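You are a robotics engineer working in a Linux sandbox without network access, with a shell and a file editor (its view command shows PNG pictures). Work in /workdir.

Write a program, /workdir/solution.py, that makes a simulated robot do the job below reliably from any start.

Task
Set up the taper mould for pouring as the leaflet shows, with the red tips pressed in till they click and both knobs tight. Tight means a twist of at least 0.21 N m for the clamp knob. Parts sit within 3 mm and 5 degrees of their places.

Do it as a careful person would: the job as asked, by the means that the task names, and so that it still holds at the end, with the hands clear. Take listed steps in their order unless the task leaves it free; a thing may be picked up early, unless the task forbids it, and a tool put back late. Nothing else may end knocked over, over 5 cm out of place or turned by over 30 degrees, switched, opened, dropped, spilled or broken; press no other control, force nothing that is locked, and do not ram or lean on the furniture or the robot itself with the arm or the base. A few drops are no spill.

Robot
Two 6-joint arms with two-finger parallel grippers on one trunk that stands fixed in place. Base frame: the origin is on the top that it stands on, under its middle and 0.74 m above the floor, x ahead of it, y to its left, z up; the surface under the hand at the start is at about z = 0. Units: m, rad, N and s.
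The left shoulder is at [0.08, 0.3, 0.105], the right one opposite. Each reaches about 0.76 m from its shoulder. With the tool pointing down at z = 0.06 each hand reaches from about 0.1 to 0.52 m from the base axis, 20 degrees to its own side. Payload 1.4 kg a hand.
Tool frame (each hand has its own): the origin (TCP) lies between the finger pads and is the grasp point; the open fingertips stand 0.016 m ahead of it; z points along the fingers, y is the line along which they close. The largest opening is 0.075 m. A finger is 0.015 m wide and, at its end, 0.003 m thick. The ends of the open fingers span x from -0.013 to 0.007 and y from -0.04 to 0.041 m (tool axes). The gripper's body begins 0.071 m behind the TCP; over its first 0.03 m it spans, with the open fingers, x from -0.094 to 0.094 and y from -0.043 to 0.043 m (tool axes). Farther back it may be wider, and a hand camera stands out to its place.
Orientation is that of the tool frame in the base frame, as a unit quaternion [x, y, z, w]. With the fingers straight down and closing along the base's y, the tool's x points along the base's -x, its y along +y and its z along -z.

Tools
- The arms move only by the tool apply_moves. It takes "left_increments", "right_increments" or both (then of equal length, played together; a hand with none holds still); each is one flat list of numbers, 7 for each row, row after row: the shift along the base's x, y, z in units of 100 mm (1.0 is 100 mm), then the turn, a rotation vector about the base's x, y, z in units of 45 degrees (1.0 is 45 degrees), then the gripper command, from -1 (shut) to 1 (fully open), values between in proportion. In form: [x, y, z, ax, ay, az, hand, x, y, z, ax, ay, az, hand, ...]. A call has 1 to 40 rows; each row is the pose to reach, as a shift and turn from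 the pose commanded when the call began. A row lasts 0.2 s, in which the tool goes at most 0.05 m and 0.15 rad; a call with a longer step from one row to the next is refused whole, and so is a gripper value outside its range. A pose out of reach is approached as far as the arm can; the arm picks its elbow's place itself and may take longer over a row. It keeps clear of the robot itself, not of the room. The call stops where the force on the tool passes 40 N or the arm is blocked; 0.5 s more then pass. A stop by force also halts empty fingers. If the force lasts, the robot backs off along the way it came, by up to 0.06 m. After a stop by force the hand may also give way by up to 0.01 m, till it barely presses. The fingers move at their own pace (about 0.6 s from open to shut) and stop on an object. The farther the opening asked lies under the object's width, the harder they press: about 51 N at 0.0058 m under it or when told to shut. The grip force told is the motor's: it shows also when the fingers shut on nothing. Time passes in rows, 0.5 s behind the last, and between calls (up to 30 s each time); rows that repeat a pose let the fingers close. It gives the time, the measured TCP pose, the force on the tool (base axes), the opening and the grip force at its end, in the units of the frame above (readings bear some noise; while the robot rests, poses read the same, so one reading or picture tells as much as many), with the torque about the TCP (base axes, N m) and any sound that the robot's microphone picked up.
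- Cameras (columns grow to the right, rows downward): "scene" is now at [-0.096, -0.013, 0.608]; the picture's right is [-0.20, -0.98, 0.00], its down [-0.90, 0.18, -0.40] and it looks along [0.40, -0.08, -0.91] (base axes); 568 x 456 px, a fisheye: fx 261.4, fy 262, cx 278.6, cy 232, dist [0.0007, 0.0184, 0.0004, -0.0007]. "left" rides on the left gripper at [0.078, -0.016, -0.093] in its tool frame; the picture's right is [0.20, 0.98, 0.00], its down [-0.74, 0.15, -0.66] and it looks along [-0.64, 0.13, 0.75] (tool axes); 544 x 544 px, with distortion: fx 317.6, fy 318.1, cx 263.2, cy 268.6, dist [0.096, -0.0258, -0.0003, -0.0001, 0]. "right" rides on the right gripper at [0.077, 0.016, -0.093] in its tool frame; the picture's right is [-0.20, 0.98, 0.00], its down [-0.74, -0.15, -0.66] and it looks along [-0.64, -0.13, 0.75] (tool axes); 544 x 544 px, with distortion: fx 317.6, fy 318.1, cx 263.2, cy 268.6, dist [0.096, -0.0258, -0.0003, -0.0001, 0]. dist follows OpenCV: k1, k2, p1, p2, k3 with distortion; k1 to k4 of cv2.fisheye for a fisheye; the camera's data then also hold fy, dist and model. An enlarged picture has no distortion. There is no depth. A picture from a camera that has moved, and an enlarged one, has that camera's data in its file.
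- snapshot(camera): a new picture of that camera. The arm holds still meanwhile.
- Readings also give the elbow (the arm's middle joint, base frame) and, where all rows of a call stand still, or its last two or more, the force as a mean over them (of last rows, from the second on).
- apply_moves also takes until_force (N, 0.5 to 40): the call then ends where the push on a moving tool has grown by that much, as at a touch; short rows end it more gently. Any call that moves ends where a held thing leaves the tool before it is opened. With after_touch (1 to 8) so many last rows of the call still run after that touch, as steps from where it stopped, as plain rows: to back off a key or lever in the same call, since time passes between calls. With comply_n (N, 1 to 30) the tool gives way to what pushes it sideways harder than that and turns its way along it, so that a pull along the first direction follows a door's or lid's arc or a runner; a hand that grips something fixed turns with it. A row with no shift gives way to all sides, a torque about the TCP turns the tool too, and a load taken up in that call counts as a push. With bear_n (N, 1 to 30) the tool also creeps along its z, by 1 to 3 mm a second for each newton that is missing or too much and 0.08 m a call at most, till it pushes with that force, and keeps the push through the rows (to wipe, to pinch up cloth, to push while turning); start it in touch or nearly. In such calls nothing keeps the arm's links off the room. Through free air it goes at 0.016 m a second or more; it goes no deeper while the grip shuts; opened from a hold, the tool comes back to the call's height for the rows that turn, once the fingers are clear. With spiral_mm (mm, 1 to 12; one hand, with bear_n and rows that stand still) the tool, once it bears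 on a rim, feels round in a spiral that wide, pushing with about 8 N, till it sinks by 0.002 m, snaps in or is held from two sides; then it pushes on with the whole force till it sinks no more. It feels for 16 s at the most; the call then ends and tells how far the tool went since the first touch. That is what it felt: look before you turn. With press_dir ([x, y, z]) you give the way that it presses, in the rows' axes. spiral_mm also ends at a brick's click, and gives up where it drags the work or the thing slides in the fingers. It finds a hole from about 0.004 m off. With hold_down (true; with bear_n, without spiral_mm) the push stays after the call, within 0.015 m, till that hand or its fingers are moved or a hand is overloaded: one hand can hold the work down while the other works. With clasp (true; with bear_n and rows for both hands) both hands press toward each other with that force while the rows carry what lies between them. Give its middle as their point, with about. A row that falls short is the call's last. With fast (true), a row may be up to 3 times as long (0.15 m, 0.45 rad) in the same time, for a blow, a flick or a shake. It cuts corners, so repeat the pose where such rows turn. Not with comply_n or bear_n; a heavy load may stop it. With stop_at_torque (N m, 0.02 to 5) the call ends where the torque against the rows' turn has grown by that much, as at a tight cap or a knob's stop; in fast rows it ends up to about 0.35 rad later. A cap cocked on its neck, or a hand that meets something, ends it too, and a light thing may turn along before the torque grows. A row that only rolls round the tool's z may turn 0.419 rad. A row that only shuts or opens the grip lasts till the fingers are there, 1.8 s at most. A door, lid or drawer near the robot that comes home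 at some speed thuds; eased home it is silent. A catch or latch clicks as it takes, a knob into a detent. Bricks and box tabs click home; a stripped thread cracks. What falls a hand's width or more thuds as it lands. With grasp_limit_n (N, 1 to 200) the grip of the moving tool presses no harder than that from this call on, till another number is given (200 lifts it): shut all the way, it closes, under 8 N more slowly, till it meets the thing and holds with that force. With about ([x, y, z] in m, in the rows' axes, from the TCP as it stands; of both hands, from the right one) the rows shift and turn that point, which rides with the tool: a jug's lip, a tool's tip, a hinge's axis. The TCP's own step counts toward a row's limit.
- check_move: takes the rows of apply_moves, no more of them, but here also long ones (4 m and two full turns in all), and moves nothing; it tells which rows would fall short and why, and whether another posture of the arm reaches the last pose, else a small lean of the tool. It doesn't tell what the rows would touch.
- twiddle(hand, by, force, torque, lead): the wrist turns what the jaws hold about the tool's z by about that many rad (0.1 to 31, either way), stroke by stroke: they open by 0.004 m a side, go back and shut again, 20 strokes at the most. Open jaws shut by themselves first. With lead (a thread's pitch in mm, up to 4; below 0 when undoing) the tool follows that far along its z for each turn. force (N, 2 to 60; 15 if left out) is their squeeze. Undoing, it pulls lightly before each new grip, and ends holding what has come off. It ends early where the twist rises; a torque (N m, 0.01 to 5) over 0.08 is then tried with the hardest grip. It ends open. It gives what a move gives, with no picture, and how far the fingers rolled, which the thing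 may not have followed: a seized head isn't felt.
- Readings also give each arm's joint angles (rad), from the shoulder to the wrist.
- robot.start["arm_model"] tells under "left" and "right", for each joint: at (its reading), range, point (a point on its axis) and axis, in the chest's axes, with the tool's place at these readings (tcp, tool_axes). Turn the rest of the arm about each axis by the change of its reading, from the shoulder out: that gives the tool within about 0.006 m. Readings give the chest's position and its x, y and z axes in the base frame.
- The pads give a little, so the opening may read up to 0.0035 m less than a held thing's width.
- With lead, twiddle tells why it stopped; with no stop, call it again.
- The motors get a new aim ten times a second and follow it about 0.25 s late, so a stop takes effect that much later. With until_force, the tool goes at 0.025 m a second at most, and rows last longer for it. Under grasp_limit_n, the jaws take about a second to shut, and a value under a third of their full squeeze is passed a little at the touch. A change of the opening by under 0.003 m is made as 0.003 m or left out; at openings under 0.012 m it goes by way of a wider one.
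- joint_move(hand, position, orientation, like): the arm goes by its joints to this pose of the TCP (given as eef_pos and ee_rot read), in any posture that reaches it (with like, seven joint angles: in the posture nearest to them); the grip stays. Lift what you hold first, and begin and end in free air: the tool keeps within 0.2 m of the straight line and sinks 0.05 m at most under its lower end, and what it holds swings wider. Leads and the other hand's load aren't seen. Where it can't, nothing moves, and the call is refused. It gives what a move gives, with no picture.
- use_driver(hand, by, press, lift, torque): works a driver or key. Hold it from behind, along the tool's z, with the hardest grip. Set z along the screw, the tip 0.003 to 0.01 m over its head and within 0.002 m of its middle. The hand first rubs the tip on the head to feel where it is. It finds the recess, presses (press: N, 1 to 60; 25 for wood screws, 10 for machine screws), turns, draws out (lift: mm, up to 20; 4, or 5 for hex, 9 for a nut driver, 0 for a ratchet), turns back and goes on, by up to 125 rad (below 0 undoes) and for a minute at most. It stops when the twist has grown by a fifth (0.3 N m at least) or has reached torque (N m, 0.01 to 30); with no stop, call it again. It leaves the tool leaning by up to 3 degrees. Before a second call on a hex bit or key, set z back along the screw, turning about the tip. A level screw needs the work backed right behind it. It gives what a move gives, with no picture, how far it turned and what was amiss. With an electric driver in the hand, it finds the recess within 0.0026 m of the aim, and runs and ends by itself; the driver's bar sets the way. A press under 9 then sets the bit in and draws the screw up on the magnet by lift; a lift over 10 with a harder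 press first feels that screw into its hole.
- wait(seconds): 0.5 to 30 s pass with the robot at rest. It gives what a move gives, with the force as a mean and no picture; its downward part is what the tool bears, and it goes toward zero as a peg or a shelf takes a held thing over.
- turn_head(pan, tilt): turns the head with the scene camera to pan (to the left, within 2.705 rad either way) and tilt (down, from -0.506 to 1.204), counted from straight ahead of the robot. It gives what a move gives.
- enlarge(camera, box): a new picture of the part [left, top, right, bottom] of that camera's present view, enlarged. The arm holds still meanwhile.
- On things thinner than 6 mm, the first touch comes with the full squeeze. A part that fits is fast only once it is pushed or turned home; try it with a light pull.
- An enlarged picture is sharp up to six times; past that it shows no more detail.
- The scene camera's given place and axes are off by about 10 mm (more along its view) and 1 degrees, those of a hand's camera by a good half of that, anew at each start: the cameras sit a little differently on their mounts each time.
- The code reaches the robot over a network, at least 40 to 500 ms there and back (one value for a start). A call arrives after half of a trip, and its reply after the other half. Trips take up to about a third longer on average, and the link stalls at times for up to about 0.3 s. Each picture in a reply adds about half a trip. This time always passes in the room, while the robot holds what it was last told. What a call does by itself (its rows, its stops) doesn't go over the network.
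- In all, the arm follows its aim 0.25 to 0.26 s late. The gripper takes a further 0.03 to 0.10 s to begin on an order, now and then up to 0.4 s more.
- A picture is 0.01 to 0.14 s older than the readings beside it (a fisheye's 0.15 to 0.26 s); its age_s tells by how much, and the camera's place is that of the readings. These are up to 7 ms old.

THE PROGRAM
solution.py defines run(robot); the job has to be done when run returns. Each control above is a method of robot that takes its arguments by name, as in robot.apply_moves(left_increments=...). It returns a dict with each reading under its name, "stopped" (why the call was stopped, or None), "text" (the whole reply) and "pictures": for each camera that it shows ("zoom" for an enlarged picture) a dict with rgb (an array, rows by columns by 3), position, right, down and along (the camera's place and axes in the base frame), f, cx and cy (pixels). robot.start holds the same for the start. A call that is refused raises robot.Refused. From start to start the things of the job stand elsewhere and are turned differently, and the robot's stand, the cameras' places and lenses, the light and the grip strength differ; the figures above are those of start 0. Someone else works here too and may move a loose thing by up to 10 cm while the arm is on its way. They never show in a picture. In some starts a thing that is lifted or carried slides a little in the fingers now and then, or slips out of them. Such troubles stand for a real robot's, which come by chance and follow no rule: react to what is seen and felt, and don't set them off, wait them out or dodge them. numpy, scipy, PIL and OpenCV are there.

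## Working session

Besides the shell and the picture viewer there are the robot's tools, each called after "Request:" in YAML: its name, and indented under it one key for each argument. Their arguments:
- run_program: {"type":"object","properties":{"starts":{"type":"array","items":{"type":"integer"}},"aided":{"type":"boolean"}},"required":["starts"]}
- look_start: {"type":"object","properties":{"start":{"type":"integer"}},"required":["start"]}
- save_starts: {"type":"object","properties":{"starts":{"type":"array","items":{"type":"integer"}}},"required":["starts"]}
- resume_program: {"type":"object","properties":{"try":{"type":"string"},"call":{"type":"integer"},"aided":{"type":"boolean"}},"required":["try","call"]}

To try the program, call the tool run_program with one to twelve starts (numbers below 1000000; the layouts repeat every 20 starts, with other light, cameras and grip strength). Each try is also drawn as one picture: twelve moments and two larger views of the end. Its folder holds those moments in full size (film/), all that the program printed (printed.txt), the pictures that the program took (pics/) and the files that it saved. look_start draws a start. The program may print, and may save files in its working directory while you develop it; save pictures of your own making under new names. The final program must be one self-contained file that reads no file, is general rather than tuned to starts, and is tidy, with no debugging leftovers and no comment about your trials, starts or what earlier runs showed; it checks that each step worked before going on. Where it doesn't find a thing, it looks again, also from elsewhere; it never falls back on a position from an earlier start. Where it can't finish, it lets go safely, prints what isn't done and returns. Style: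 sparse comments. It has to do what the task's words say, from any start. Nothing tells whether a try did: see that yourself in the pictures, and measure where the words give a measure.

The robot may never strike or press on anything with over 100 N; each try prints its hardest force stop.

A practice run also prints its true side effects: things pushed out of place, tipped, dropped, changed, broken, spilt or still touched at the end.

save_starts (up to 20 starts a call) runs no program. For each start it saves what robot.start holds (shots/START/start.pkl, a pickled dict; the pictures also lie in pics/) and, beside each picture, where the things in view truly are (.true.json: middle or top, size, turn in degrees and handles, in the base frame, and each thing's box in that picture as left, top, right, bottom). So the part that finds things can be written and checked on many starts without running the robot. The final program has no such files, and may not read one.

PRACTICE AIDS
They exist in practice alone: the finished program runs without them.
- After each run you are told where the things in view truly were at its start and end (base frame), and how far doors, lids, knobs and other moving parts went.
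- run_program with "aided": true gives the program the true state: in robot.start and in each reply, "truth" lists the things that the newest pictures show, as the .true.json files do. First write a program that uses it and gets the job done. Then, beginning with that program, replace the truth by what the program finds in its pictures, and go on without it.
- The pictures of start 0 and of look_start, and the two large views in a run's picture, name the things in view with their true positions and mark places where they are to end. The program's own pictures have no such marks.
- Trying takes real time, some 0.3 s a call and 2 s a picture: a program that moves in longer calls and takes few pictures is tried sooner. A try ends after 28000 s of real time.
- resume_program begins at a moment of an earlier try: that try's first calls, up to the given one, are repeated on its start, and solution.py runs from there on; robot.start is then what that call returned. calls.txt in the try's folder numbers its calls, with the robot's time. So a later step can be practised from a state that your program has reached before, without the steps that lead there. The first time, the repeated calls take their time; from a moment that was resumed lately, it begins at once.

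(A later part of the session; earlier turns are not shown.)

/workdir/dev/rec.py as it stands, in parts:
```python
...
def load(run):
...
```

```bash
cd /workdir && cat src/vision.py && cat dev/rec.py dev/simple.py dev/meas.py dev/m_base.py
```

```text
# ---------------------------------------------------------------- pictures and edge models

# What marks the inner side of an edge, as weights on the relative change of red, green and blue.
ANY = (0.0, 0.0, 0.0)
LIGHT = (0.58, 0.58, 0.58)
DARK = (-0.58, -0.58, -0.58)
RED = (1.0, -0.8, -0.2)
BLUE = (-1.0, 0.2, 0.8)
GOLD = (0.4, 0.6, -1.0)


class View:
    """A picture with its lens and the camera pose that the robot gave for it."""

    def __init__(self, pic):
        self.rgb = np.asarray(pic["rgb"])
        self.size = np.array(self.rgb.shape[1::-1])
        self.f = np.array([pic["f"], pic.get("fy", pic["f"])], float)
        self.c = np.array([pic["cx"], pic["cy"]], float)
        self.dist = np.array(pic.get("dist", np.zeros(4)), float)
        self.fisheye = pic.get("model") == "fisheye"
        u, _, vt = np.linalg.svd(np.array([pic["right"], pic["down"], pic["along"]], float).T)
        self.given = pose(pic["position"], u @ vt)
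        self.soft = cv2.GaussianBlur(self.rgb.astype(np.float32), (0, 0), 0.8)

    def pixel(self, P):
        """Pixels of points in the camera's frame."""
        k = self.dist
        if self.fisheye:
            r = np.maximum(np.linalg.norm(P[..., :2], axis=-1, keepdims=True), 1e-9)
            a = np.arctan2(r, P[..., 2:])
            b = a * a
            return self.c + self.f * P[..., :2] / r * a * (1 + b * (k[0] + b * (k[1] + b * (k[2] + b * k[3]))))
        p = P[..., :2] / np.maximum(P[..., 2:], 1e-4)
        b = np.minimum((p * p).sum(-1, keepdims=True), 2.0)
        return self.c + self.f * p * (1 + b * (k[0] + b * k[1]))

    def ray(self, uv):
        goal = (np.asarray(uv, float) - self.c) / self.f
        k, p = self.dist, goal
        for _ in range(8):
            b = (p * p).sum(-1, keepdims=True)
            p = goal / (1 + b * (k[0] + b * (k[1] + self.fisheye * b * (k[2] + b * k[3]))))
        a = np.maximum(np.linalg.norm(p, axis=-1, keepdims=True), 1e-9)
        return unit(np.concatenate([p, a / np.tan(a) if self.fisheye else np.ones_like(a)], -1))

    def inside(self, uv, border=3):
        return ((uv > border) & (uv < self.size - 1 - border)).all(-1)

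    def sample(self, uv):
        uv = uv.astype(np.float32)
        return cv2.remap(self.soft, uv[..., 0], uv[..., 1], cv2.INTER_LINEAR, borderMode=cv2.BORDER_REPLICATE)

    def profiles(self, uv, normal, cue, reach):
        """Edge strength along each normal, in steps of half a pixel."""
        s = np.arange(-2 * reach - 4, 2 * reach + 5) / 2
        line = uv[:, None] + s[None, :, None] * normal[:, None]
        side = normal[:, None, ::-1] * [1.2, -1.2]
        colour = (self.sample(line) + self.sample(line + side) + self.sample(line - side)) / 3
        slope = colour[:, 6:-2] - colour[:, 2:-6]
        level = ndimage.uniform_filter1d(colour, 21, axis=1, mode="nearest")[:, 4:-4] + 14
        slope = slope / level
        strength = np.where(cue.any(1)[:, None], np.einsum("nsk,nk->ns", slope, cue), np.linalg.norm(slope, axis=2))
        return s[4:-4], strength

    def edges(self, uv, normal, cue, reach):
        """Offset to the likeliest edge along each normal, and its strength."""
        s, e = self.profiles(uv, normal, cue, reach)
        mid = e[:, 1:-1]
        peak = (mid >= e[:, :-2]) & (mid > e[:, 2:]) & (mid > 0.03)
        worth = peak * np.minimum(mid, 0.5) * np.exp(-0.5 * (s[1:-1] / (0.7 * reach)) ** 2)
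        n, k = np.arange(len(uv)), worth.argmax(1)
        a, b, c = e[n, k], e[n, k + 1], e[n, k + 2]
        return s[k + 1] + 0.25 * (c - a) / np.maximum(2 * b - a - c, 1e-9), b * peak[n, k]


class Shape:
    """Edges and solids of a part in its own frame, in millimetres; z is up from its foot."""

    def __init__(self):
        self.parts, self.rods, self.boxes, self.drums = [], [], [], []

    def add(self, points, tangents, inward, cue, weight):
        n = len(points)
        self.parts.append((np.asarray(points, float) / 1000, np.broadcast_to(tangents, (n, 3)),
                           np.broadcast_to(inward, (n, 3)), np.tile(cue, (n, 1)), np.full(n, float(weight))))
        return self

    def line(self, a, b, inward=UP, cue=ANY, weight=1.0, n=None):
        a, b = np.array(a, float), np.array(b, float)
        n = n or max(3, round(np.linalg.norm(b - a) / 5))
        return self.add(a + (b - a) * ((np.arange(n) + 0.5) / n)[:, None], unit(b - a), inward, cue, weight)

    def frame(self, x, y, z, cue=ANY, weight=1.0):
        for s in (-1, 1):
            self.line((-x, s * y, z), (x, s * y, z), (0, -s, 0), cue, weight)
            self.line((s * x, -y, z), (s * x, y, z), (-s, 0, 0), cue, weight, n=12)
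        return self

    def ring(self, x, y, z, r, cue=ANY, weight=1.0, n=24, side=0):
        """A level circle; side -1 keeps only its half toward the eye, 1 the far half."""
        a = (np.arange(n) + 0.5) * 2 * math.pi / n
        out = np.stack([np.cos(a), np.sin(a), 0 * a], 1)
        return self.add(r * out + [x, y, z], np.cross(UP, out), -out, cue, weight)

    def rod(self, x, y, z0, z1, r, cue=ANY, weight=1.0, n=10):
        """The two sides of an upright cylinder."""
        self.rods.append((np.array([x, y]) / 1000, (z0 + (z1 - z0) * (np.arange(n) + 0.5) / n) / 1000, r / 1000,
                          cue, weight))
        return self

    def box(self, x0, x1, y0, y1, z0, z1):
        self.boxes.append(np.array([[x0, y0, z0], [x1, y1, z1]]) / 1000)
        return self

    def drum(self, x, y, z0, z1, r):
        self.drums.append(np.array([x, y, z0, z1, r]) / 1000)
        return self

    def outline(self, eye):
        """Points, tangents, inward directions, cues and weights of the edges as seen from eye."""
        parts = list(self.parts)
        for centre, zs, r, cue, weight in self.rods:
            d = eye[:2] - centre
            far = max(np.linalg.norm(d), 1.01 * r)
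            for s in (-1, 1):
                a = math.atan2(d[1], d[0]) + s * math.acos(r / far)
                out, n = np.array([math.cos(a), math.sin(a), 0]), len(zs)
                parts.append((np.r_[centre, 0] + r * out + zs[:, None] * UP, np.tile(UP, (n, 1)),
                              np.tile(-out, (n, 1)), np.tile(cue, (n, 1)), np.full(n, float(weight))))
        return [np.concatenate(column) for column in zip(*parts)]

    def hides(self, P, eye, grow):
        """Which points have a solid, grown by that much, between them and the eye."""
        D = eye - P
        D = np.where(np.abs(D) < 1e-9, 1e-9, D)
        hidden = np.zeros(len(P), bool)
        for low, high in self.boxes:
            a, b = (low - grow - P) / D, (high + grow - P) / D
            hidden |= np.maximum(np.minimum(a, b).max(1), 0) < np.minimum(np.maximum(a, b).min(1), 1)
        dd = (D[:, :2] ** 2).sum(1)
        for x, y, z0, z1, r in self.drums:
            o = P[:, :2] - [x, y]
            mid = -(o * D[:, :2]).sum(1) / dd
            half = np.sqrt(np.maximum(mid ** 2 - ((o * o).sum(1) - (r + grow) ** 2) / dd, 0))
            a, b = (z0 - grow - P[:, 2]) / D[:, 2], (z1 + grow - P[:, 2]) / D[:, 2]
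            hidden |= (np.maximum(np.maximum(mid - half, np.minimum(a, b)), 0)
                       < np.minimum(np.minimum(mid + half, np.maximum(a, b)), 1))
        return hidden
import pickle, time, numpy as np
class Rec:
    """dev-only recorder"""
    def __init__(s, robot):
        s.r=robot; s.Refused=robot.Refused; s.start=robot.start; s.f=open('log.pkl','wb'); s.n=0; s.tag=''
        s.put('start',{},robot.start)
    def put(s,name,kw,r):
        import cv2
        d={k:v for k,v in r.items() if k!='pictures'}
        d['pictures']={c:{k:(v if k!='rgb' else None) for k,v in p.items()} for c,p in r.get('pictures',{}).items()}
        pickle.dump(dict(n=s.n,name=name,kw=kw,r=d,tag=s.tag),s.f); s.f.flush()
    def __getattr__(s,name):
        f=getattr(s.r,name)
        def g(**kw):
            r=f(**kw); s.n+=1; s.put(name,kw,r); return r
        return g
def load(run):
    import glob, cv2
    d=glob.glob(f'/workdir/runs/{run}*')[0] if not str(run).startswith('/') else run
    out=[]
    with open(d+'/log.pkl','rb') as f:
        while True:
            try: out.append(pickle.load(f))
            except EOFError: break
    files=sorted(glob.glob(d+'/pics/*.png'),key=lambda f:int(f.split('/')[-1].split('_')[0]))
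    files=[f for f in files if not f.split('/')[-1].startswith('000_')]
    k=0
    for e in out:
        for c,p in e['r']['pictures'].items():
            if e['name']=='start': p['file']=f'{d}/pics/000_{c}.png'
            elif k<len(files): p['file']=files[k]; k+=1
    return out
def pic(e):
    import cv2
    p=dict(list(e['r']['pictures'].values())[0]); p['rgb']=cv2.imread(p['file'])[...,::-1].copy(); return p
import sys; sys.path.insert(0,'/workdir/src'); sys.path.insert(0,'/workdir/dev')
from geo import *
from rec import Rec
class A:
    def __init__(s,robot,h):
        s.r=robot; s.h=h; s.last=robot.start; s.cmd=s.read(); s.g=1
    def q(s): return np.array(s.last[s.h+'_joint angles'])[[0,1,3,4,5,6]]
    def read(s): return pose(s.last[s.h+'_eef_pos'],Rotation.from_quat(s.last[s.h+'_ee_rot']).as_matrix())
    def send(s,Ts,**k):
        for i in range(0,len(Ts),40):
            rows=[]
            for T in Ts[i:i+40]:
                rows+=list((T[:3,3]-s.cmd[:3,3])*10)+list(rotvec(T[:3,:3]@s.cmd[:3,:3].T)/(math.pi/4))+[s.g]
            s.last=s.r.apply_moves(**{s.h+'_increments':[float(x) for x in rows]},**k); s.cmd=T
            if s.last['stopped']: print('STOP',s.last['stopped']); s.cmd=s.read(); return False
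        return True
    def goq(s,q1,sp=0.03):
        q0=ik(s.h,s.cmd); n=1
        while True:
            Ts=[fk(s.h,q0+(q1-q0)*i/n) for i in range(n+1)]
            if all(np.linalg.norm(a[:3,3]-b[:3,3])<sp and np.linalg.norm(rotvec(a[:3,:3]@b[:3,:3].T))<0.13 for a,b in zip(Ts,Ts[1:])): break
            n+=1
        return s.send(Ts[1:])
    def go(s,T): return s.goq(ik(s.h,T))
    def line(s,T,sp=0.02,**k):
        d=T[:3,3]-s.cmd[:3,3]; w=rotvec(T[:3,:3]@s.cmd[:3,:3].T)
        n=int(max(np.linalg.norm(d)/sp,np.linalg.norm(w)/0.12))+1
        return s.send([pose(s.cmd[:3,3]+d*(i+1)/n,rot(w*(i+1)/n)@s.cmd[:3,:3]) for i in range(n)],**k)
def camT(h):
    y=0.016*SIDE[h]; r=unit([-0.203*SIDE[h],0.979,0]); a=unit([-0.643,-0.133*SIDE[h],0.754]); r=unit(r-a*(a@r))
    return pose([0.078,y,-0.0935],np.array([r,np.cross(a,r),a]).T)
def view(h,target,dist,heading,lean,up=0.25):
    T=aim([0,0,0],heading,lean); C=T@camT(h)
    d=C[:3,:3]@unit([0,-up,1])
    return shifted(T,np.array(target)-dist*d-C[:3,3])
# dev: bundle fit of part dimensions
import sys; sys.path.insert(0,'/workdir/src'); sys.path.insert(0,'/workdir/dev')
exec(open('/workdir/src/geo.py').read()); exec(open('/workdir/src/vision.py').read())
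import rec
np.set_printoptions(precision=3,suppress=True,linewidth=220)
def proj(v,M,S,keep=None):
    eye=inv(M)[:3,3]; P,t,inw,cue,w=S.outline(eye)
    Pc=at(M,P); uv=v.pixel(Pc)
    if keep is not None: return uv[keep]
    d=v.pixel(at(M,P+1e-4*t))-uv; n=unit(d[:,::-1]*[1,-1])
    n*=np.sign(((v.pixel(at(M,P+1e-4*inw))-uv)*n).sum(1))[:,None]+1e-9
    ok=v.inside(uv)&~S.hides(P,eye,-0.0004)&(Pc[:,2]>0.02)
    return uv,n,cue,w,ok,Pc
def coarse(v,M,S,R=45):
    uv,n,cue,w,ok,Pc=proj(v,M,S); uv,n,cue=uv[ok],n[ok],cue[ok]
    best=[]
    for ang in np.arange(-4,4.1,1)*DEG:
        c=uv.mean(0); Rm=np.array([[np.cos(ang),-np.sin(ang)],[np.sin(ang),np.cos(ang)]]); u2=(uv-c)@Rm.T+c
        s,e=v.profiles(u2,n,cue,int(R*1.5))
        e=ndimage.maximum_filter1d(np.clip(e,0,0.3),7,axis=1)
        g=np.arange(-R,R+1,1.5); D=np.stack(np.meshgrid(g,g),-1).reshape(-1,2)
        k=np.clip(np.rint((n@D.T-s[0])*2).astype(int),0,len(s)-1)
        best.append((0,0))
    return M
def maps(v):
    if not hasattr(v,'g'):
        im=cv2.GaussianBlur(v.soft,(0,0),1.0); lv=cv2.GaussianBlur(v.soft,(0,0),3)+14
        v.g=np.stack([cv2.Sobel(im,-1,1,0,ksize=3)/lv/4,cv2.Sobel(im,-1,0,1,ksize=3)/lv/4],-1)
    return v.g
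def search(v,M,S,R=50,top=4):
    uv,n,cue,w,ok,Pc=proj(v,M,S); uv,n,cue=uv[ok],n[ok],cue[ok]
    G=maps(v); H,W=G.shape[:2]; G=np.pad(G,((R+2,R+2),(R+2,R+2),(0,0),(0,0)))
    sc=np.zeros((2*R+1,2*R+1),np.float32)
    for (x,y),nn,c in zip(np.rint(uv).astype(int),n,cue):
        p=G[y+2:y+2*R+3,x+2:x+2*R+3]@nn.astype(np.float32)
        e=p@c if c.any() else np.linalg.norm(p,axis=2)
        sc+=cv2.dilate(np.clip(e,0,0.25).astype(np.float32),np.ones((5,5)))
    sc=cv2.GaussianBlur(sc,(0,0),1.5)
    pk=np.argwhere(sc==cv2.dilate(sc,np.ones((11,11)))); pk=pk[np.argsort(-sc[pk[:,0],pk[:,1]])][:top]
    out=[]; c=uv.mean(0)
    for y,x in pk:
        a,b=v.ray(c),v.ray(c+[x-R,y-R]); out.append(pose(R=rot(np.cross(a,b)))@M)
    return out
def track(v,M,S,reaches=(10,8,6,4,3,2,2),prior=(0.02,0.1)):
    M0=M
    for R in reaches:
        uv,n,cue,w,ok,Pc=proj(v,M,S); uv,n,cue,w,Pc=uv[ok],n[ok],cue[ok],w[ok],Pc[ok]
        if len(uv)<10: return M,0
        d,e=v.edges(uv,n,cue,R)
        g=np.stack([((v.pixel(Pc+1e-5*a)-uv)*n).sum(1)/1e-5 for a in np.eye(3)],1)
        c=Pc.mean(0); J=np.c_[g,np.cross(Pc-c,g)]; x=np.zeros(6)
        for it in range(4):
            r=d-J@x; W=w*np.minimum(e/0.2,1)/(1+(r/(0.25*R))**2)**2
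            x=np.linalg.solve(J.T@(J*W[:,None])/(0.25*R)**2+np.diag([prior[0]**-2]*3+[prior[1]**-2]*3),J.T@(W*d)/(0.25*R)**2)
        M=pose(c)@step(x)@pose(-c)@M
    return M,((np.abs(d)<1)*(e>0.06)).mean()
def locate(v,M,S,R=50):
    return max((track(v,m,S) for m in search(v,M,S,R)),key=lambda a:a[1])
def draw(v,M,S,out=None,im=None,k=2):
    uv,n,cue,w,ok,Pc=proj(v,M,S)
    if im is None: im=cv2.resize(v.rgb[...,::-1],None,fx=k,fy=k,interpolation=cv2.INTER_CUBIC)
    for p in uv[ok]: cv2.circle(im,tuple(np.rint(((p+0.5)*k-0.5)*8).astype(int).tolist()),8,(0,255,0),-1,cv2.LINE_AA,3)
    if out: cv2.imwrite(out,im)
    return im
def bundle(vs,Ms,make,dims,free,rounds=(3,2,2,2),lens=False,pw=None):
    dims=dict(dims); Ms=list(Ms); L=np.zeros(5)
    for R in rounds:
        S=make(**dims); nf=len(free)+5*lens; H=np.zeros((nf,nf)); b=np.zeros(nf); per=[]; tot=[]
        Ss=[make(**{**dims,k:dims[k]+0.02}) for k in free]
        for v,M in zip(vs,Ms):
            uv,n,cue,w,ok,Pc=proj(v,M,S); uv,n,cue,w,Pc=uv[ok],n[ok],cue[ok],w[ok],Pc[ok]
            d,e=v.edges(uv,n,cue,R); W=np.minimum(e/0.2,1)/(1+(d/(0.3*R))**2)**2
            g=np.stack([((v.pixel(Pc+1e-5*a)-uv)*n).sum(1)/1e-5 for a in np.eye(3)],1); c=Pc.mean(0)
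            A=np.c_[g,np.cross(Pc-c,g)]
            B=[((proj(v,M,s,ok)-uv)*n).sum(1)/0.02 for s in Ss]
            if lens:
                p=(uv-v.c); r2=((p/v.f)**2).sum(1)
                B+=[p[:,0]*n[:,0]/100,p[:,1]*n[:,1]/100,n[:,0],n[:,1],(p*n).sum(1)*r2/100]
            B=np.array(B).T.reshape(len(d),-1)
            Ai=np.linalg.inv(A.T@(A*W[:,None])+np.diag([1e2]*3+[1e1]*3 if pw is None else pw)); AB=A.T@(B*W[:,None]); Ad=A.T@(W*d)
            H+=B.T@(B*W[:,None])-AB.T@Ai@AB; b+=B.T@(W*d)-AB.T@Ai@Ad; per.append((Ai,AB,Ad,c)); tot.append(np.sqrt((W*d*d).sum()/W.sum()))
        x=np.linalg.solve(H+0.5*np.eye(nf),b)
        for k,a in zip(free,x): dims[k]=round(dims[k]+a,3)
        if lens:
            l=x[-5:]; L+=l
            for v in vs: v.f=v.f*(1+l[:2]/100); v.c=v.c+l[2:4]; v.dist=v.dist+[l[4]/100,0,0,0,0]
        Ms=[pose(c)@step(Ai@(Ad-AB@x))@pose(-c)@M for M,(Ai,AB,Ad,c) in zip(Ms,per)]
    print({k:float(round(dims[k],2)) for k in free},'rms',np.mean(tot).round(3),'lens',L)
    return dims,Ms
from meas import *
import pickle
def make(h=14,sp=40,sr=16,px=150,r0=7,z0=70,r1=4,z1=135,r2=2.7,zt=124,y=40,sd=6):
    S=Shape().box(-170,170,-y,y,0,h).frame(170,y,h,BLUE)
    for s in(-1,1):
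        S.line((-170,s*y,0),(170,s*y,0),UP,BLUE,n=68).line((s*170,-y,0),(s*170,y,0),UP,BLUE,n=12)
        S.drum(s*px,0,h,z0,r0).drum(s*px,0,z0,z1-2,r1).rod(s*px,0,h,z0,r0,weight=.3).rod(s*px,0,z0,zt,r1,weight=.3).ring(s*px,0,z0,r0,LIGHT,n=16).ring(s*px,0,z1,r2,n=12).rod(s*px,0,zt,z1-2,r1,LIGHT,n=5)
    for i in range(-2,3): S.ring(i*sp,0,h,sr,DARK)
    return S
if __name__=='__main__':
    log=rec.load('005'); B=flat(0.318,0.047,0,-84*DEG)
    S=make(); out={}
    for h in ('left','right'):
        vs=[];Ms=[];es=[]
        for i,e in enumerate(log):
            if e['tag'] and e['tag'][0]=='base' and e['tag'][1]==h:
                v=View(rec.pic(e)); M,q=locate(v,inv(v.given)@B,S)
                print(round(q,2),end=' ')
                if q>0.35: vs.append(v);Ms.append(M);es.append(i)
        print()
        dims=dict(h=14,sp=40,sr=16,px=150,r0=7,z0=70,r1=4,z1=135,r2=2.7,y=40)
        d,Ms=bundle(vs,Ms,make,dims,list(dims),(5,4,4,3,3,2,2,2))
        d,Ms=bundle(vs,Ms,make,d,list(dims),(3,2,2,2),lens=True)
        draw(vs[3],Ms[3],make(**d),f'/workdir/pics/{h}.png')
        out[h]=(es,Ms)
    pickle.dump(out,open('/workdir/dev/base005.pkl','wb'))
```

```bash
cd /workdir && ls runs/ runs/006*/ runs/006*/pics | head -100; cat solution.py; cat dev/m_kin.py; cat shots/14/pics/000_scene.true.json | head -c 5000
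```

```text
runs/:
002_start0
003_start14
004_start0
005_start14
006_start14
007_start14
008_start14
009_start14

runs/006_start14/:
calls.txt
film
film.png
log.pkl
pics
printed.txt
solution.py

runs/006_start14/pics:
000_left.json
000_left.png
000_right.json
000_right.png
000_scene.json
000_scene.png
009_left.json
009_left.png
010_zoom.json
010_zoom.png
013_left.json
013_left.png
014_zoom.json
014_zoom.png
016_left.json
016_left.png
017_zoom.json
017_zoom.png
019_left.json
019_left.png
020_zoom.json
020_zoom.png
023_left.json
023_left.png
024_zoom.json
024_zoom.png
026_left.json
026_left.png
027_zoom.json
027_zoom.png
029_left.json
029_left.png
030_zoom.json
030_zoom.png
033_left.json
033_left.png
034_zoom.json
034_zoom.png
036_left.json
036_left.png
037_zoom.json
037_zoom.png
040_left.json
040_left.png
041_zoom.json
041_zoom.png
043_left.json
043_left.png
044_zoom.json
044_zoom.png
047_left.json
047_left.png
048_zoom.json
048_zoom.png
050_left.json
050_left.png
051_zoom.json
051_zoom.png
053_left.json
053_left.png
054_zoom.json
054_zoom.png
057_left.json
057_left.png
058_zoom.json
058_zoom.png
060_left.json
060_left.png
061_zoom.json
061_zoom.png
064_left.json
064_left.png
065_zoom.json
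065_zoom.png
067_left.json
067_left.png
068_zoom.json
068_zoom.png
071_left.json
071_left.png
import sys; sys.path.insert(0,'/workdir/dev')
from simple import *
def run(robot):
    robot=Rec(robot)
    L,R=A(robot,'left'),A(robot,'right')
    for a in (L,R):
        p=a.cmd[:3,3]
        a.line(aim(p+[0.0,0,0.03],0,0.15)); a.line(aim(p+[0.0,0,0.16],0,0.7))
    park=np.array([-0.3,-0.3,1.6,1.0,1.57,0])
    L.goq(park); R.goq(park)
    X=np.array([0.30,-0.16,0.36])
    T=view('left',X,0.42,-1.2,1.1,0.35); print(T[:3,3],ik('left',T))
    L.go(T); robot.tag=('left',L.q().tolist())
    rng=np.random.default_rng(0); qs=[]
    while len(qs)<400:
        Rm=Rotation.random(random_state=rng).as_matrix(); T=pose(X-Rm@[-0.02,0,-0.06],Rm); q=ik('right',T,0.04)
        if q is not None: qs.append((q,Rm.T@[0,1,0]))
    sel=[]
    for d in [(1,0,0),(-1,0,0),(0,1,0),(0,-1,0),(0,0,1),(1,1,0),(1,-1,0),(-1,1,0),(-1,-1,0),(1,0,1),(-1,0,1),(0,1,1),(0,-1,1),(1,1,1),(-1,1,1),(1,-1,1),(-1,-1,1)]:
        sel.append(max(qs,key=lambda a:a[1]@unit(d))[0])
    sel.sort(key=lambda q:q[5])
    for q in sel:
        R.goq(q)
        for g in (1,-1):
            R.g=g; R.send([R.cmd]); robot.tag=('grip',g,R.q().tolist(),L.q().tolist())
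            robot.enlarge(camera='left',box=[150,45,375,270]); robot.tag=''
        R.g=1
    R.goq(park); L.goq(park)
    for g in (1,0.3,-0.2,-0.65,-1):
        for a in (L,R):
            a.g=g; a.send([a.cmd]); robot.tag=('self',a.h,a.last[a.h+'_finger_gap']); robot.snapshot(camera=a.h); robot.tag=''
from meas import *
import pickle
from scipy.optimize import least_squares
log=rec.load('005'); B=flat(0.318,0.047,0,-84*DEG)
out=pickle.load(open('base005.pkl','rb'))
def grav(h,q):
    T,P,A=chain(h,q)
    ms=[(1.4,(P[1]+P[2])/2,2),(1.0,(P[2]+P[3])/2,3),(0.47,P[3]*.3+P[4]*.7,4),(0.4,P[4]+0.01*T[:3,2],5),(0.7,at(T,[-0.04,0,-0.09]),6)]
    tau=np.zeros(6)
    for m,c,n in ms:
        for j in range(n): tau[j]+=A[j]@np.cross(c-P[j],[0,0,-9.81*m])
    return tau
for h in ('left','right'):
    es,Ms=out[h]; rows=[]
    for i,M in zip(es,Ms):
        r=log[i-1]['r']; q=np.array(r[h+'_joint angles'])[[0,1,3,4,5,6]]
        qp=np.array(log[i-3]['r'].get(h+'_joint angles',log[i-2]['r'].get(h+'_joint angles')))[[0,1,3,4,5,6]]
        v=View(rec.pic(log[i])); T=pose(r[h+'_eef_pos'],Rotation.from_quat(r[h+'_ee_rot']).as_matrix())
        qc=ik(h,np.array(log[i]['tag'][2]))
        rows.append((q,np.sign(q-qp),grav(h,q),v.given,B@inv(M),inv(T)@v.given,qc,np.array(r[h+'_ft_force'])))
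    X=rows[0][5]
    print(h,'given cam in tool: spread',np.std([unstep(inv(X)@r[5]) for r in rows],0)*1000)
    if h=='left':
      for r in rows[:8]: print('lag deg',(r[0]-r[6])/DEG,r[1],r[2].round(1))
    for use in ([0],[0,1],[0,1,2],[0,1,3],[0,1,2,3]):
        def res(x,raw=False):
            R=[]
            for q,sg,tau,G,C,X,qc,F in rows:
                q=ik(h,G@inv(rows[0][5]))
                dq=x[6:12]*(0 in use)+x[12:18]*tau*(1 in use)+x[18:24]*sg*(2 in use)+x[24:30]*np.tanh(tau/0.1)*(3 in use)
                d=unstep(inv(fk(h,q+dq)@rows[0][5]@step(x[:6]))@flat(x[30],x[31],0,x[32])@C); R.append(np.r_[d[:3]*1000,d[3:]/DEG*5])
            if raw: return np.array(R)
            return np.r_[np.ravel(R),x[:3]/0.01,x[3:6]/0.02,x[6:12]/0.05,x[12:30]/0.03,x[30:32]/0.001,x[32]/0.005]
        s=least_squares(res,np.zeros(33),loss='soft_l1'); x=s.x; R=res(x,True)
        print(use,'rms mm',R[:,:3].std(0),'deg',R[:,3:].std(0)/5)
        if len(use)!=3: print('  eye',x[:3]*1000,x[3:6]/DEG,'\n  off',x[6:12]/DEG,'\n  comp',x[12:18]/DEG,'\n  dir',x[18:24]/DEG,'\n  play',x[24:30]/DEG)
{"time_s": 0.0, "things": [{"name": "mould base", "centre": [0.318, 0.047, 0.068], "size": [0.34, 0.08, 0.135], "yaw": -84.0, "tilt": 0, "foot_top_z": [0.0, 0.135], "box": [189, 183, 319, 241]}, {"name": "mould tube", "centre": [0.392, 0.48, 0.06], "size": [0.024, 0.024, 0.1], "yaw": -90.0, "tilt": 0, "foot_top_z": [0.01, 0.11], "box": [122, 196, 128, 208]}, {"name": "wick pin", "centre": [0.362, -0.198, 0.085], "size": [0.014, 0.014, 0.154], "yaw": -88.0, "tilt": 1, "foot_top_z": [0.008, 0.162], "box": [341, 166, 356, 198]}, {"name": "mould tube", "centre": [0.392, 0.432, 0.06], "size": [0.024, 0.024, 0.1], "yaw": -90.0, "tilt": 0, "foot_top_z": [0.01, 0.11], "box": [121, 179, 142, 209]}, {"name":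 "wick pin", "centre": [0.363, -0.243, 0.085], "size": [0.014, 0.014, 0.154], "yaw": -88.0, "tilt": 1, "foot_top_z": [0.008, 0.162], "box": [356, 165, 372, 197]}, {"name": "mould tube", "centre": [0.392, 0.384, 0.06], "size": [0.024, 0.024, 0.1], "yaw": -90.0, "tilt": 0, "foot_top_z": [0.01, 0.11], "box": [133, 178, 154, 207]}, {"name": "wick pin", "centre": [0.364, -0.288, 0.085], "size": [0.014, 0.014, 0.154], "yaw": -88.0, "tilt": 1, "foot_top_z": [0.008, 0.162], "box": [371, 165, 388, 197]}, {"name": "mould tube", "centre": [0.392, 0.336, 0.06], "size": [0.024, 0.024, 0.1], "yaw": -90.0, "tilt": 0, "foot_top_z": [0.01, 0.11], "box": [147, 178, 168, 206]}, {"name": "wick pin", "centre": [0.366, -0.332, 0.085], "size": [0.014, 0.014, 0.154], "yaw": -88.0, "tilt": 1, "foot_top_z": [0.008, 0.162], "box": [385, 166, 404, 197]}, {"name": "mould tube", "centre": [0.391, 0.288, 0.06], "size": [0.024, 0.024, 0.1], "yaw": -90.0, "tilt": 0, "foot_top_z": [0.01, 0.11], "box": [162, 176, 183, 206]}, {"name": "wick pin", "centre": [0.367, -0.377, 0.085], "size": [0.014, 0.014, 0.154], "yaw": -88.0, "tilt": 1, "foot_top_z": [0.008, 0.162], "box": [397, 166, 417, 196]}, {"name": "tube brace", "centre": [0.483, -0.175, 0.017], "size": [0.33, 0.044, 0.009], "yaw": -94.0, "tilt": 0, "foot_top_z": [0.012, 0.021], "box": [275, 165, 378, 183]}, {"name": "pouring trough", "centre": [0.491, 0.226, 0.014], "size": [0.33, 0.052, 0.028], "yaw": -89.0, "tilt": 0, "foot_top_z": [0.0, 0.028], "box": [155, 165, 253, 186]}, {"name": "wick bridge", "centre": [0.408, 0.052, 0.006], "size": [0.228, 0.016, 0.012], "yaw": -90.0, "tilt": 0, "foot_top_z": [0.0, 0.012], "box": [216, 190, 294, 200]}, {"name": "mould tip", "centre": [0.293, 0.309, 0.012], "size": [0.031, 0.031, 0.024], "yaw": 172.0, "tilt":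 0, "foot_top_z": [0.0, 0.024], "box": [159, 222, 172, 237]}, {"name": "mould tip", "centre": [0.201, 0.367, 0.012], "size": [0.031, 0.031, 0.024], "yaw": 1.0, "tilt": 0, "foot_top_z": [0.0, 0.024], "box": [138, 252, 147, 263]}]}
```

View /workdir/start0/pics/000_scene.png

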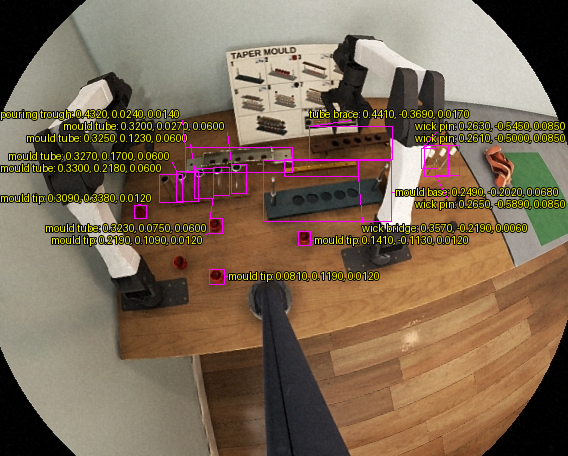

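```bash
cd /workdir && cat mont.py; python3 -c "
import sys; sys.path.insert(0,'dev')
import rec
log=rec.load('006')
for i,e in enumerate(log):
    if e['r']['pictures'] and e['name']!='start': print(i,e['name'],e['tag'][:2] if e['tag'] else '', list(e['r']['pictures'].values())[0]['file'].split('/')[-1],end=' | ')
"; cat runs/006*/solution.py
```

```text
import sys
from PIL import Image, ImageDraw
def mont(files,out,cols=3,size=None,label=True):
    ims=[Image.open(f).convert('RGB') for f in files]
    w=size or max(i.width for i in ims)
    ims=[i.resize((w,int(i.height*w/i.width)),Image.LANCZOS) if size else i for i in ims]
    h=max(i.height for i in ims)
    rows=(len(ims)+cols-1)//cols
    W=Image.new('RGB',(w*cols,h*rows))
    for k,i in enumerate(ims):
        if label: ImageDraw.Draw(i).text((3,3),files[k].split('/')[-1],fill=(0,255,255))
        W.paste(i,((k%cols)*w,(k//cols)*h))
    W.save(out)
if __name__=='__main__':
    mont(sys.argv[4:],sys.argv[1],int(sys.argv[2]),int(sys.argv[3]) or None)
8 snapshot ('trough', 'left') 009_left.png | 9 enlarge ('trough', 'left') 010_zoom.png | 11 snapshot ('trough', 'left') 013_left.png | 12 enlarge ('trough', 'left') 014_zoom.png | 14 snapshot ('trough', 'left') 016_left.png | 15 enlarge ('trough', 'left') 017_zoom.png | 17 snapshot ('trough', 'left') 019_left.png | 18 enlarge ('trough', 'left') 020_zoom.png | 20 snapshot ('trough', 'left') 023_left.png | 21 enlarge ('trough', 'left') 024_zoom.png | 23 snapshot ('trough', 'left') 026_left.png | 24 enlarge ('trough', 'left') 027_zoom.png | 26 snapshot ('trough_end', 'left') 029_left.png | 27 enlarge ('trough_end', 'left') 030_zoom.png | 29 snapshot ('trough_end', 'left') 033_left.png | 30 enlarge ('trough_end', 'left') 034_zoom.png | 32 snapshot ('trough_end', 'left') 036_left.png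 | 33 enlarge ('trough_end', 'left') 037_zoom.png | 35 snapshot ('tube', 'left') 040_left.png | 36 enlarge ('tube', 'left') 041_zoom.png | 38 snapshot ('tube', 'left') 043_left.png | 39 enlarge ('tube', 'left') 044_zoom.png | 41 snapshot ('tube', 'left') 047_left.png | 42 enlarge ('tube', 'left') 048_zoom.png | 44 snapshot ('tube', 'left') 050_left.png | 45 enlarge ('tube', 'left') 051_zoom.png | 47 snapshot ('tube', 'left') 053_left.png | 48 enlarge ('tube', 'left') 054_zoom.png | 50 snapshot ('tip', 'left') 057_left.png | 51 enlarge ('tip', 'left') 058_zoom.png | 53 snapshot ('tip', 'left') 060_left.png | 54 enlarge ('tip', 'left') 061_zoom.png | 56 snapshot ('tip', 'left') 064_left.png | 57 enlarge ('tip', 'left') 065_zoom.png | 59 snapshot ('bridge', 'left') 067_left.png | 60 enlarge ('bridge', 'left') 068_zoom.png | 62 snapshot ('bridge', 'left') 071_left.png | 63 enlarge ('bridge', 'left') 072_zoom.png | 65 snapshot ('bridge', 'left') 074_left.png | 66 enlarge ('bridge', 'left') 075_zoom.png | 68 snapshot ('bridge', 'left') 077_left.png | 69 enlarge ('bridge', 'left') 078_zoom.png | 71 snapshot ('post', 'left') 081_left.png | 72 enlarge ('post', 'left') 082_zoom.png | 74 snapshot ('post', 'left') 084_left.png | 75 enlarge ('post', 'left') 085_zoom.png | 77 snapshot ('post', 'left') 087_left.png | 78 enlarge ('post', 'left') 088_zoom.png | 81 snapshot ('brace', 'right') 093_right.png | 82 enlarge ('brace', 'right') 094_zoom.png | 84 snapshot ('brace', 'right') 096_right.png | 85 enlarge ('brace', 'right') 097_zoom.png | 87 snapshot ('brace', 'right') 099_right.png | 88 enlarge ('brace', 'right') 100_zoom.png | 90 snapshot ('brace', 'right') 102_right.png | 91 enlarge ('brace', 'right') 103_zoom.png | 93 snapshot ('brace', 'right') 106_right.png | 94 enlarge ('brace',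 'right') 107_zoom.png | 96 snapshot ('brace', 'right') 109_right.png | 97 enlarge ('brace', 'right') 110_zoom.png | 100 snapshot ('pin', 'right') 113_right.png | 101 enlarge ('pin', 'right') 114_zoom.png | 103 snapshot ('pin', 'right') 117_right.png | 104 enlarge ('pin', 'right') 118_zoom.png | 106 snapshot ('pin', 'right') 120_right.png | 107 enlarge ('pin', 'right') 121_zoom.png | 109 snapshot ('pin', 'right') 123_right.png | 110 enlarge ('pin', 'right') 124_zoom.png | 112 snapshot ('pin', 'right') 127_right.png | 113 enlarge ('pin', 'right') 128_zoom.png | 117 snapshot ('knob', 'right') 133_right.png | 118 enlarge ('knob', 'right') 134_zoom.png | 120 snapshot ('knob', 'right') 136_right.png | 121 enlarge ('knob', 'right') 137_zoom.png | 123 snapshot ('knob', 'right') 139_right.png | 124 enlarge ('knob', 'right') 140_zoom.png | 126 snapshot ('knob', 'right') 142_right.png | 127 enlarge ('knob', 'right') 143_zoom.png | 131 snapshot ('post', 'right') 148_right.png | 132 enlarge ('post', 'right') 149_zoom.png | 134 snapshot ('post', 'right') 152_right.png | 135 enlarge ('post', 'right') 153_zoom.png | 137 snapshot ('post', 'right') 155_right.png | 138 enlarge ('post', 'right') 156_zoom.png | import sys; sys.path.insert(0,'/workdir/dev')
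from simple import *
def proj(p,X):
    d=np.array(X)-p['position']; x,y,z=d@p['right'],d@p['down'],d@p['along']
    x/=z;y/=z; r2=x*x+y*y; k=1+p['dist'][0]*r2+p['dist'][1]*r2*r2
    return p['cx']+p['f']*x*k,p['cy']+p['f']*y*k
def run(robot):
    robot=Rec(robot)
    L,R=A(robot,'left'),A(robot,'right')
    for a in (L,R):
        p=a.cmd[:3,3]
        a.line(aim(p+[0.0,0,0.03],0,0.15)); a.line(aim(p+[0.0,0,0.16],0,0.7))
    park=np.array([-0.3,-0.3,1.6,1.0,1.57,0])
    L.goq(park); R.goq(park)
    rng=np.random.default_rng(2)
    jobs=[(L,'trough',[0.491,0.226,0.014],6,0.17),(L,'trough_end',[0.491,0.11,0.014],3,0.16),(L,'tube',[0.392,0.336,0.08],5,0.17),(L,'tip',[0.293,0.309,0.012],3,0.15),(L,'bridge',[0.408,0.052,0.006],4,0.17),(L,'post',[0.30,0.197,0.11],3,0.16),
          (R,'brace',[0.483,-0.175,0.017],6,0.21),(R,'pin',[0.364,-0.288,0.10],5,0.21),(R,'knob',[0.22,-0.168,0.013],4,0.1),(R,'post',[0.334,-0.102,0.11],3,0.2)]
    for a,name,X,cnt,zmin in jobs:
        if a is R: L.goq(park)
        n=0;tries=0
        while n<cnt and tries<5000:
            tries+=1
            hd=rng.uniform(-1.7,1.7); ln=rng.uniform(0,0.7); d=rng.uniform(0.16,0.42)
            T=view(a.h,X,d,hd,ln,rng.uniform(0.25,0.5))
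            q=ik(a.h,T,0.04)
            if q is None or T[2,3]<zmin or T[0,3]>0.45 or (T@camT(a.h))[2,3]<0.19 or np.linalg.norm(T[:2,3]-root(a.h)[:2])<0.16: continue
            n+=1
            if name=='knob' and n==1: a.goq(park)
            a.goq(q); robot.tag=(name,a.h,a.cmd.tolist()); p=robot.snapshot(camera=a.h)['pictures'][a.h]
            u,v=proj(p,X); w=60 if name in('tip','knob','post','trough_end') else 130
            u=np.clip(u,w,543-w); v=np.clip(v,w,543-w)
            robot.enlarge(camera=a.h,box=[int(u-w),int(v-w),int(u+w),int(v+w)]); robot.tag=''
        if name=='knob': a.goq(park)
        print(name,n)
```

```bash
cd /workdir/runs/006*/pics && python3 /workdir/mont.py /workdir/pics/m1.png 3 500 010_zoom.png 014_zoom.png 017_zoom.png 020_zoom.png 024_zoom.png 027_zoom.png 030_zoom.png 034_zoom.png 037_zoom.png && python3 /workdir/mont.py /workdir/pics/m2.png 3 500 041_zoom.png 044_zoom.png 048_zoom.png 051_zoom.png 054_zoom.png 058_zoom.png 061_zoom.png 065_zoom.png 068_zoom.png
```

```text
(no output)
```

View /workdir/pics/m1.png

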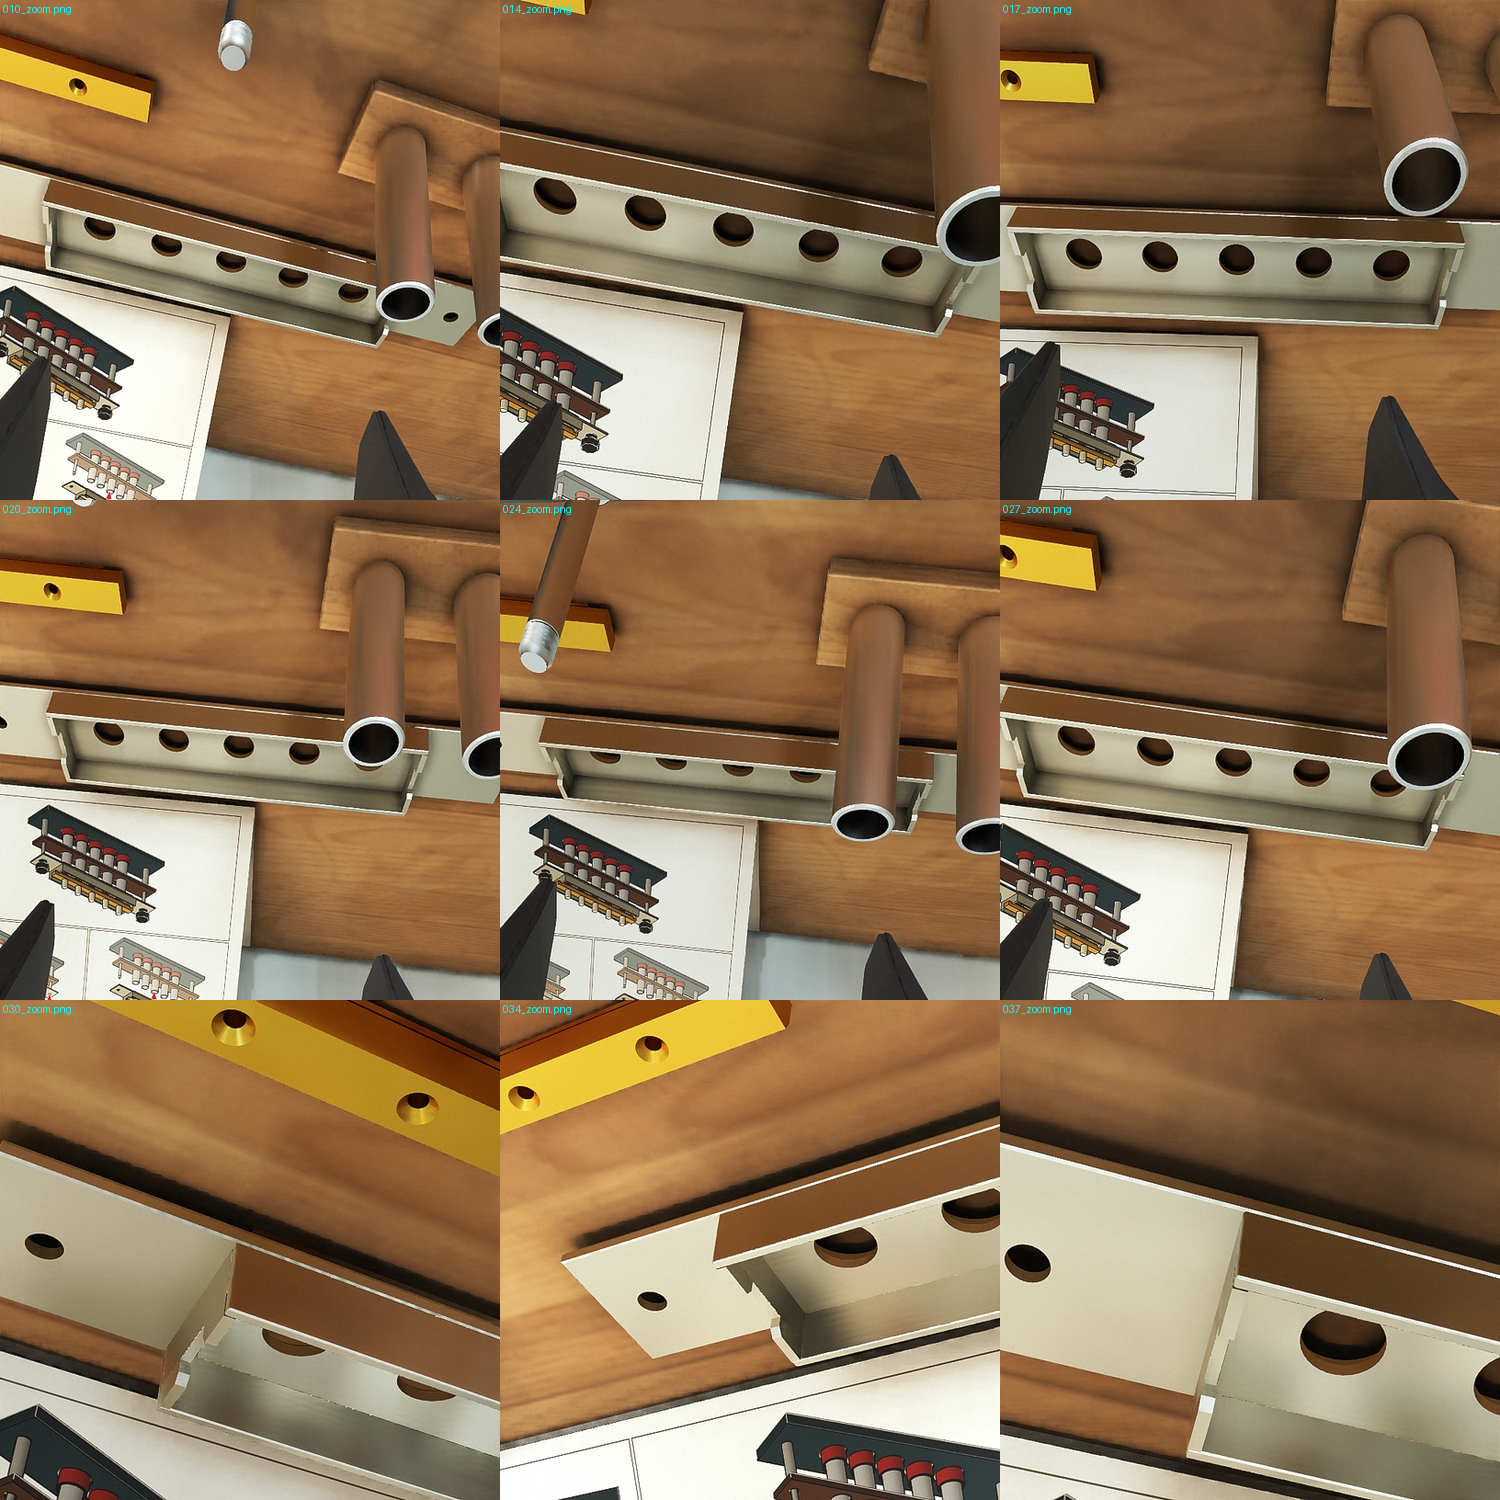

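View /workdir/pics/m2.png

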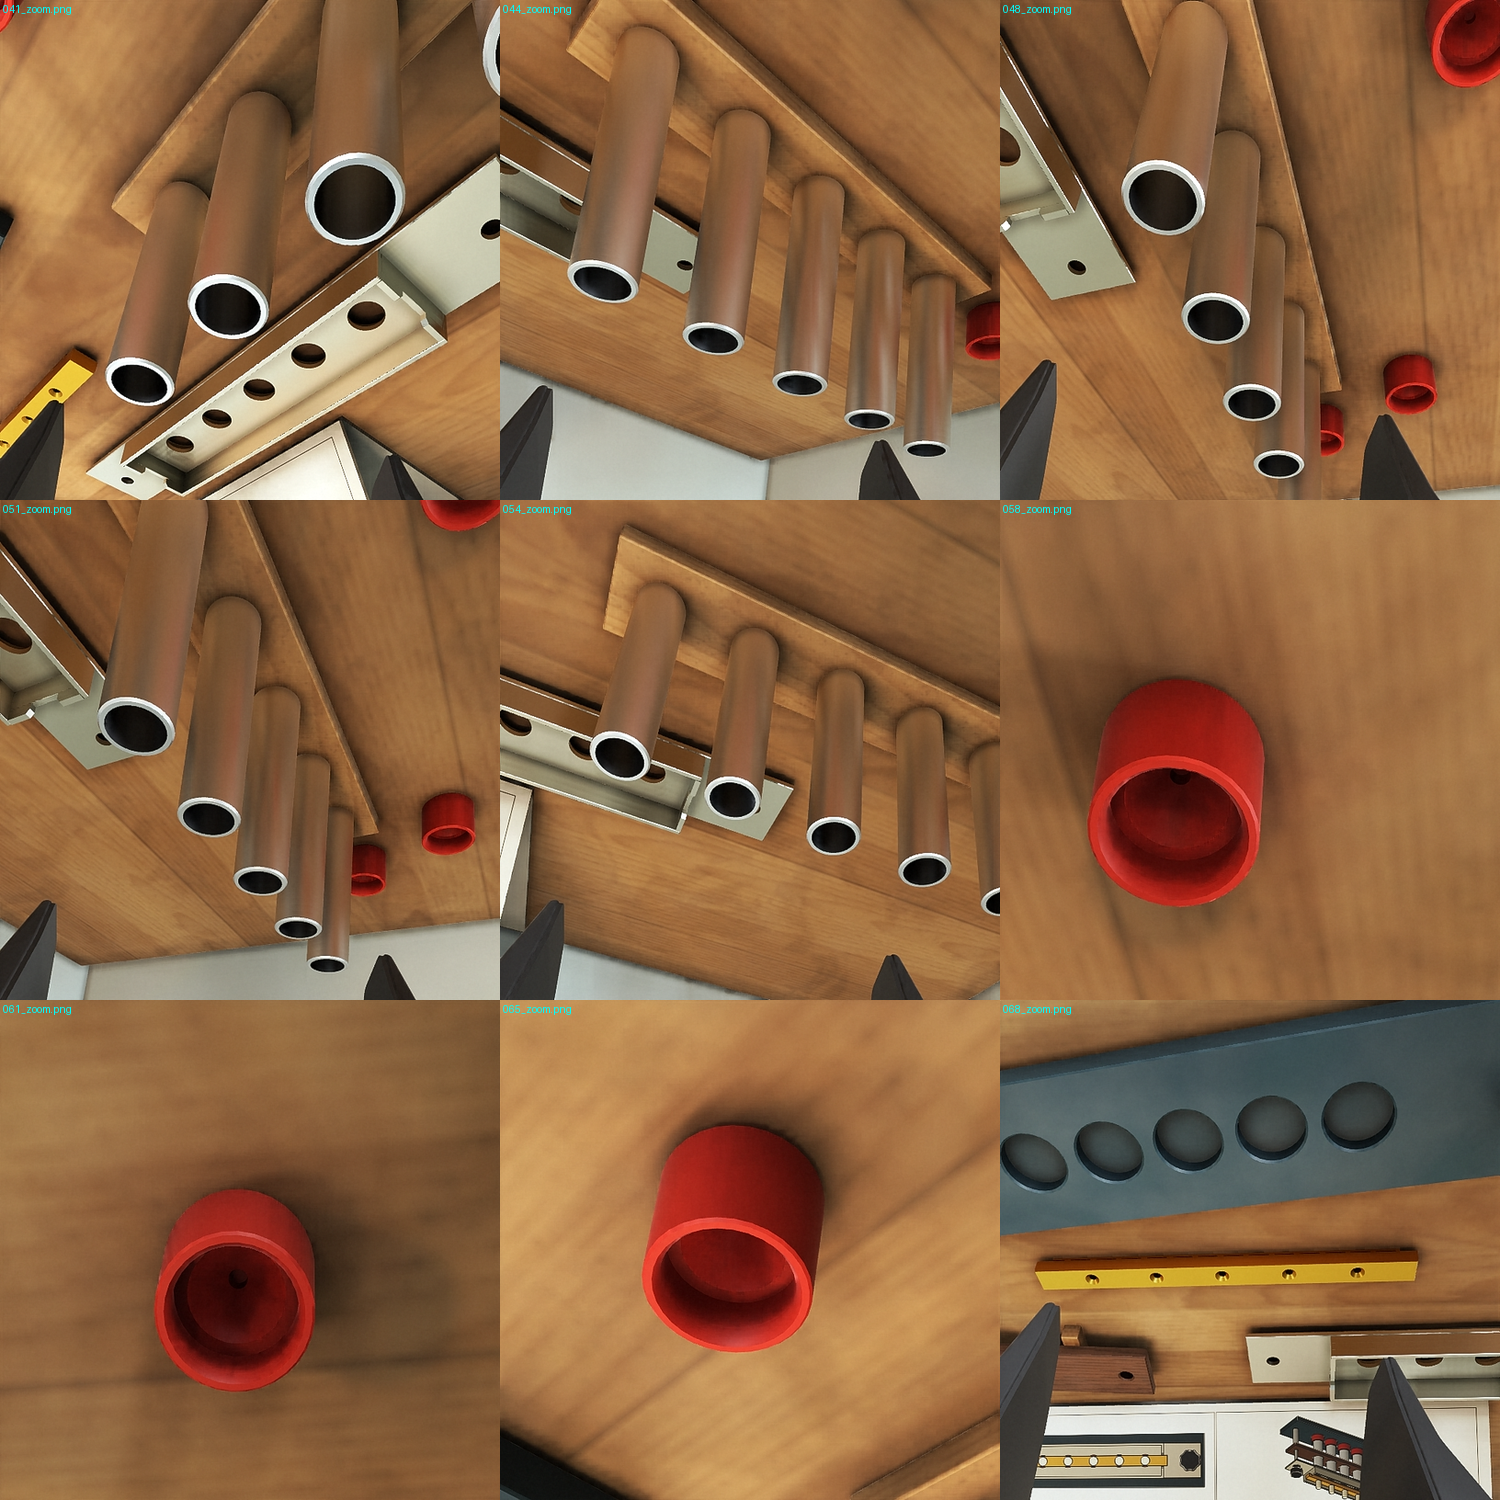

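```bash
cd /workdir/runs/006*/pics && python3 /workdir/mont.py /workdir/pics/m1.png 4 400 072_zoom.png 075_zoom.png 082_zoom.png 153_zoom.png 094_zoom.png 097_zoom.png 103_zoom.png 110_zoom.png 114_zoom.png 118_zoom.png 121_zoom.png 128_zoom.png 134_zoom.png 137_zoom.png 140_zoom.png 143_zoom.png; cd /workdir; ls pics
```

```text
all0.png
all12.png
all16.png
all4.png
all8.png
allA.png
allB.png
left.png
m.png
m1.png
m2.png
right.png
```

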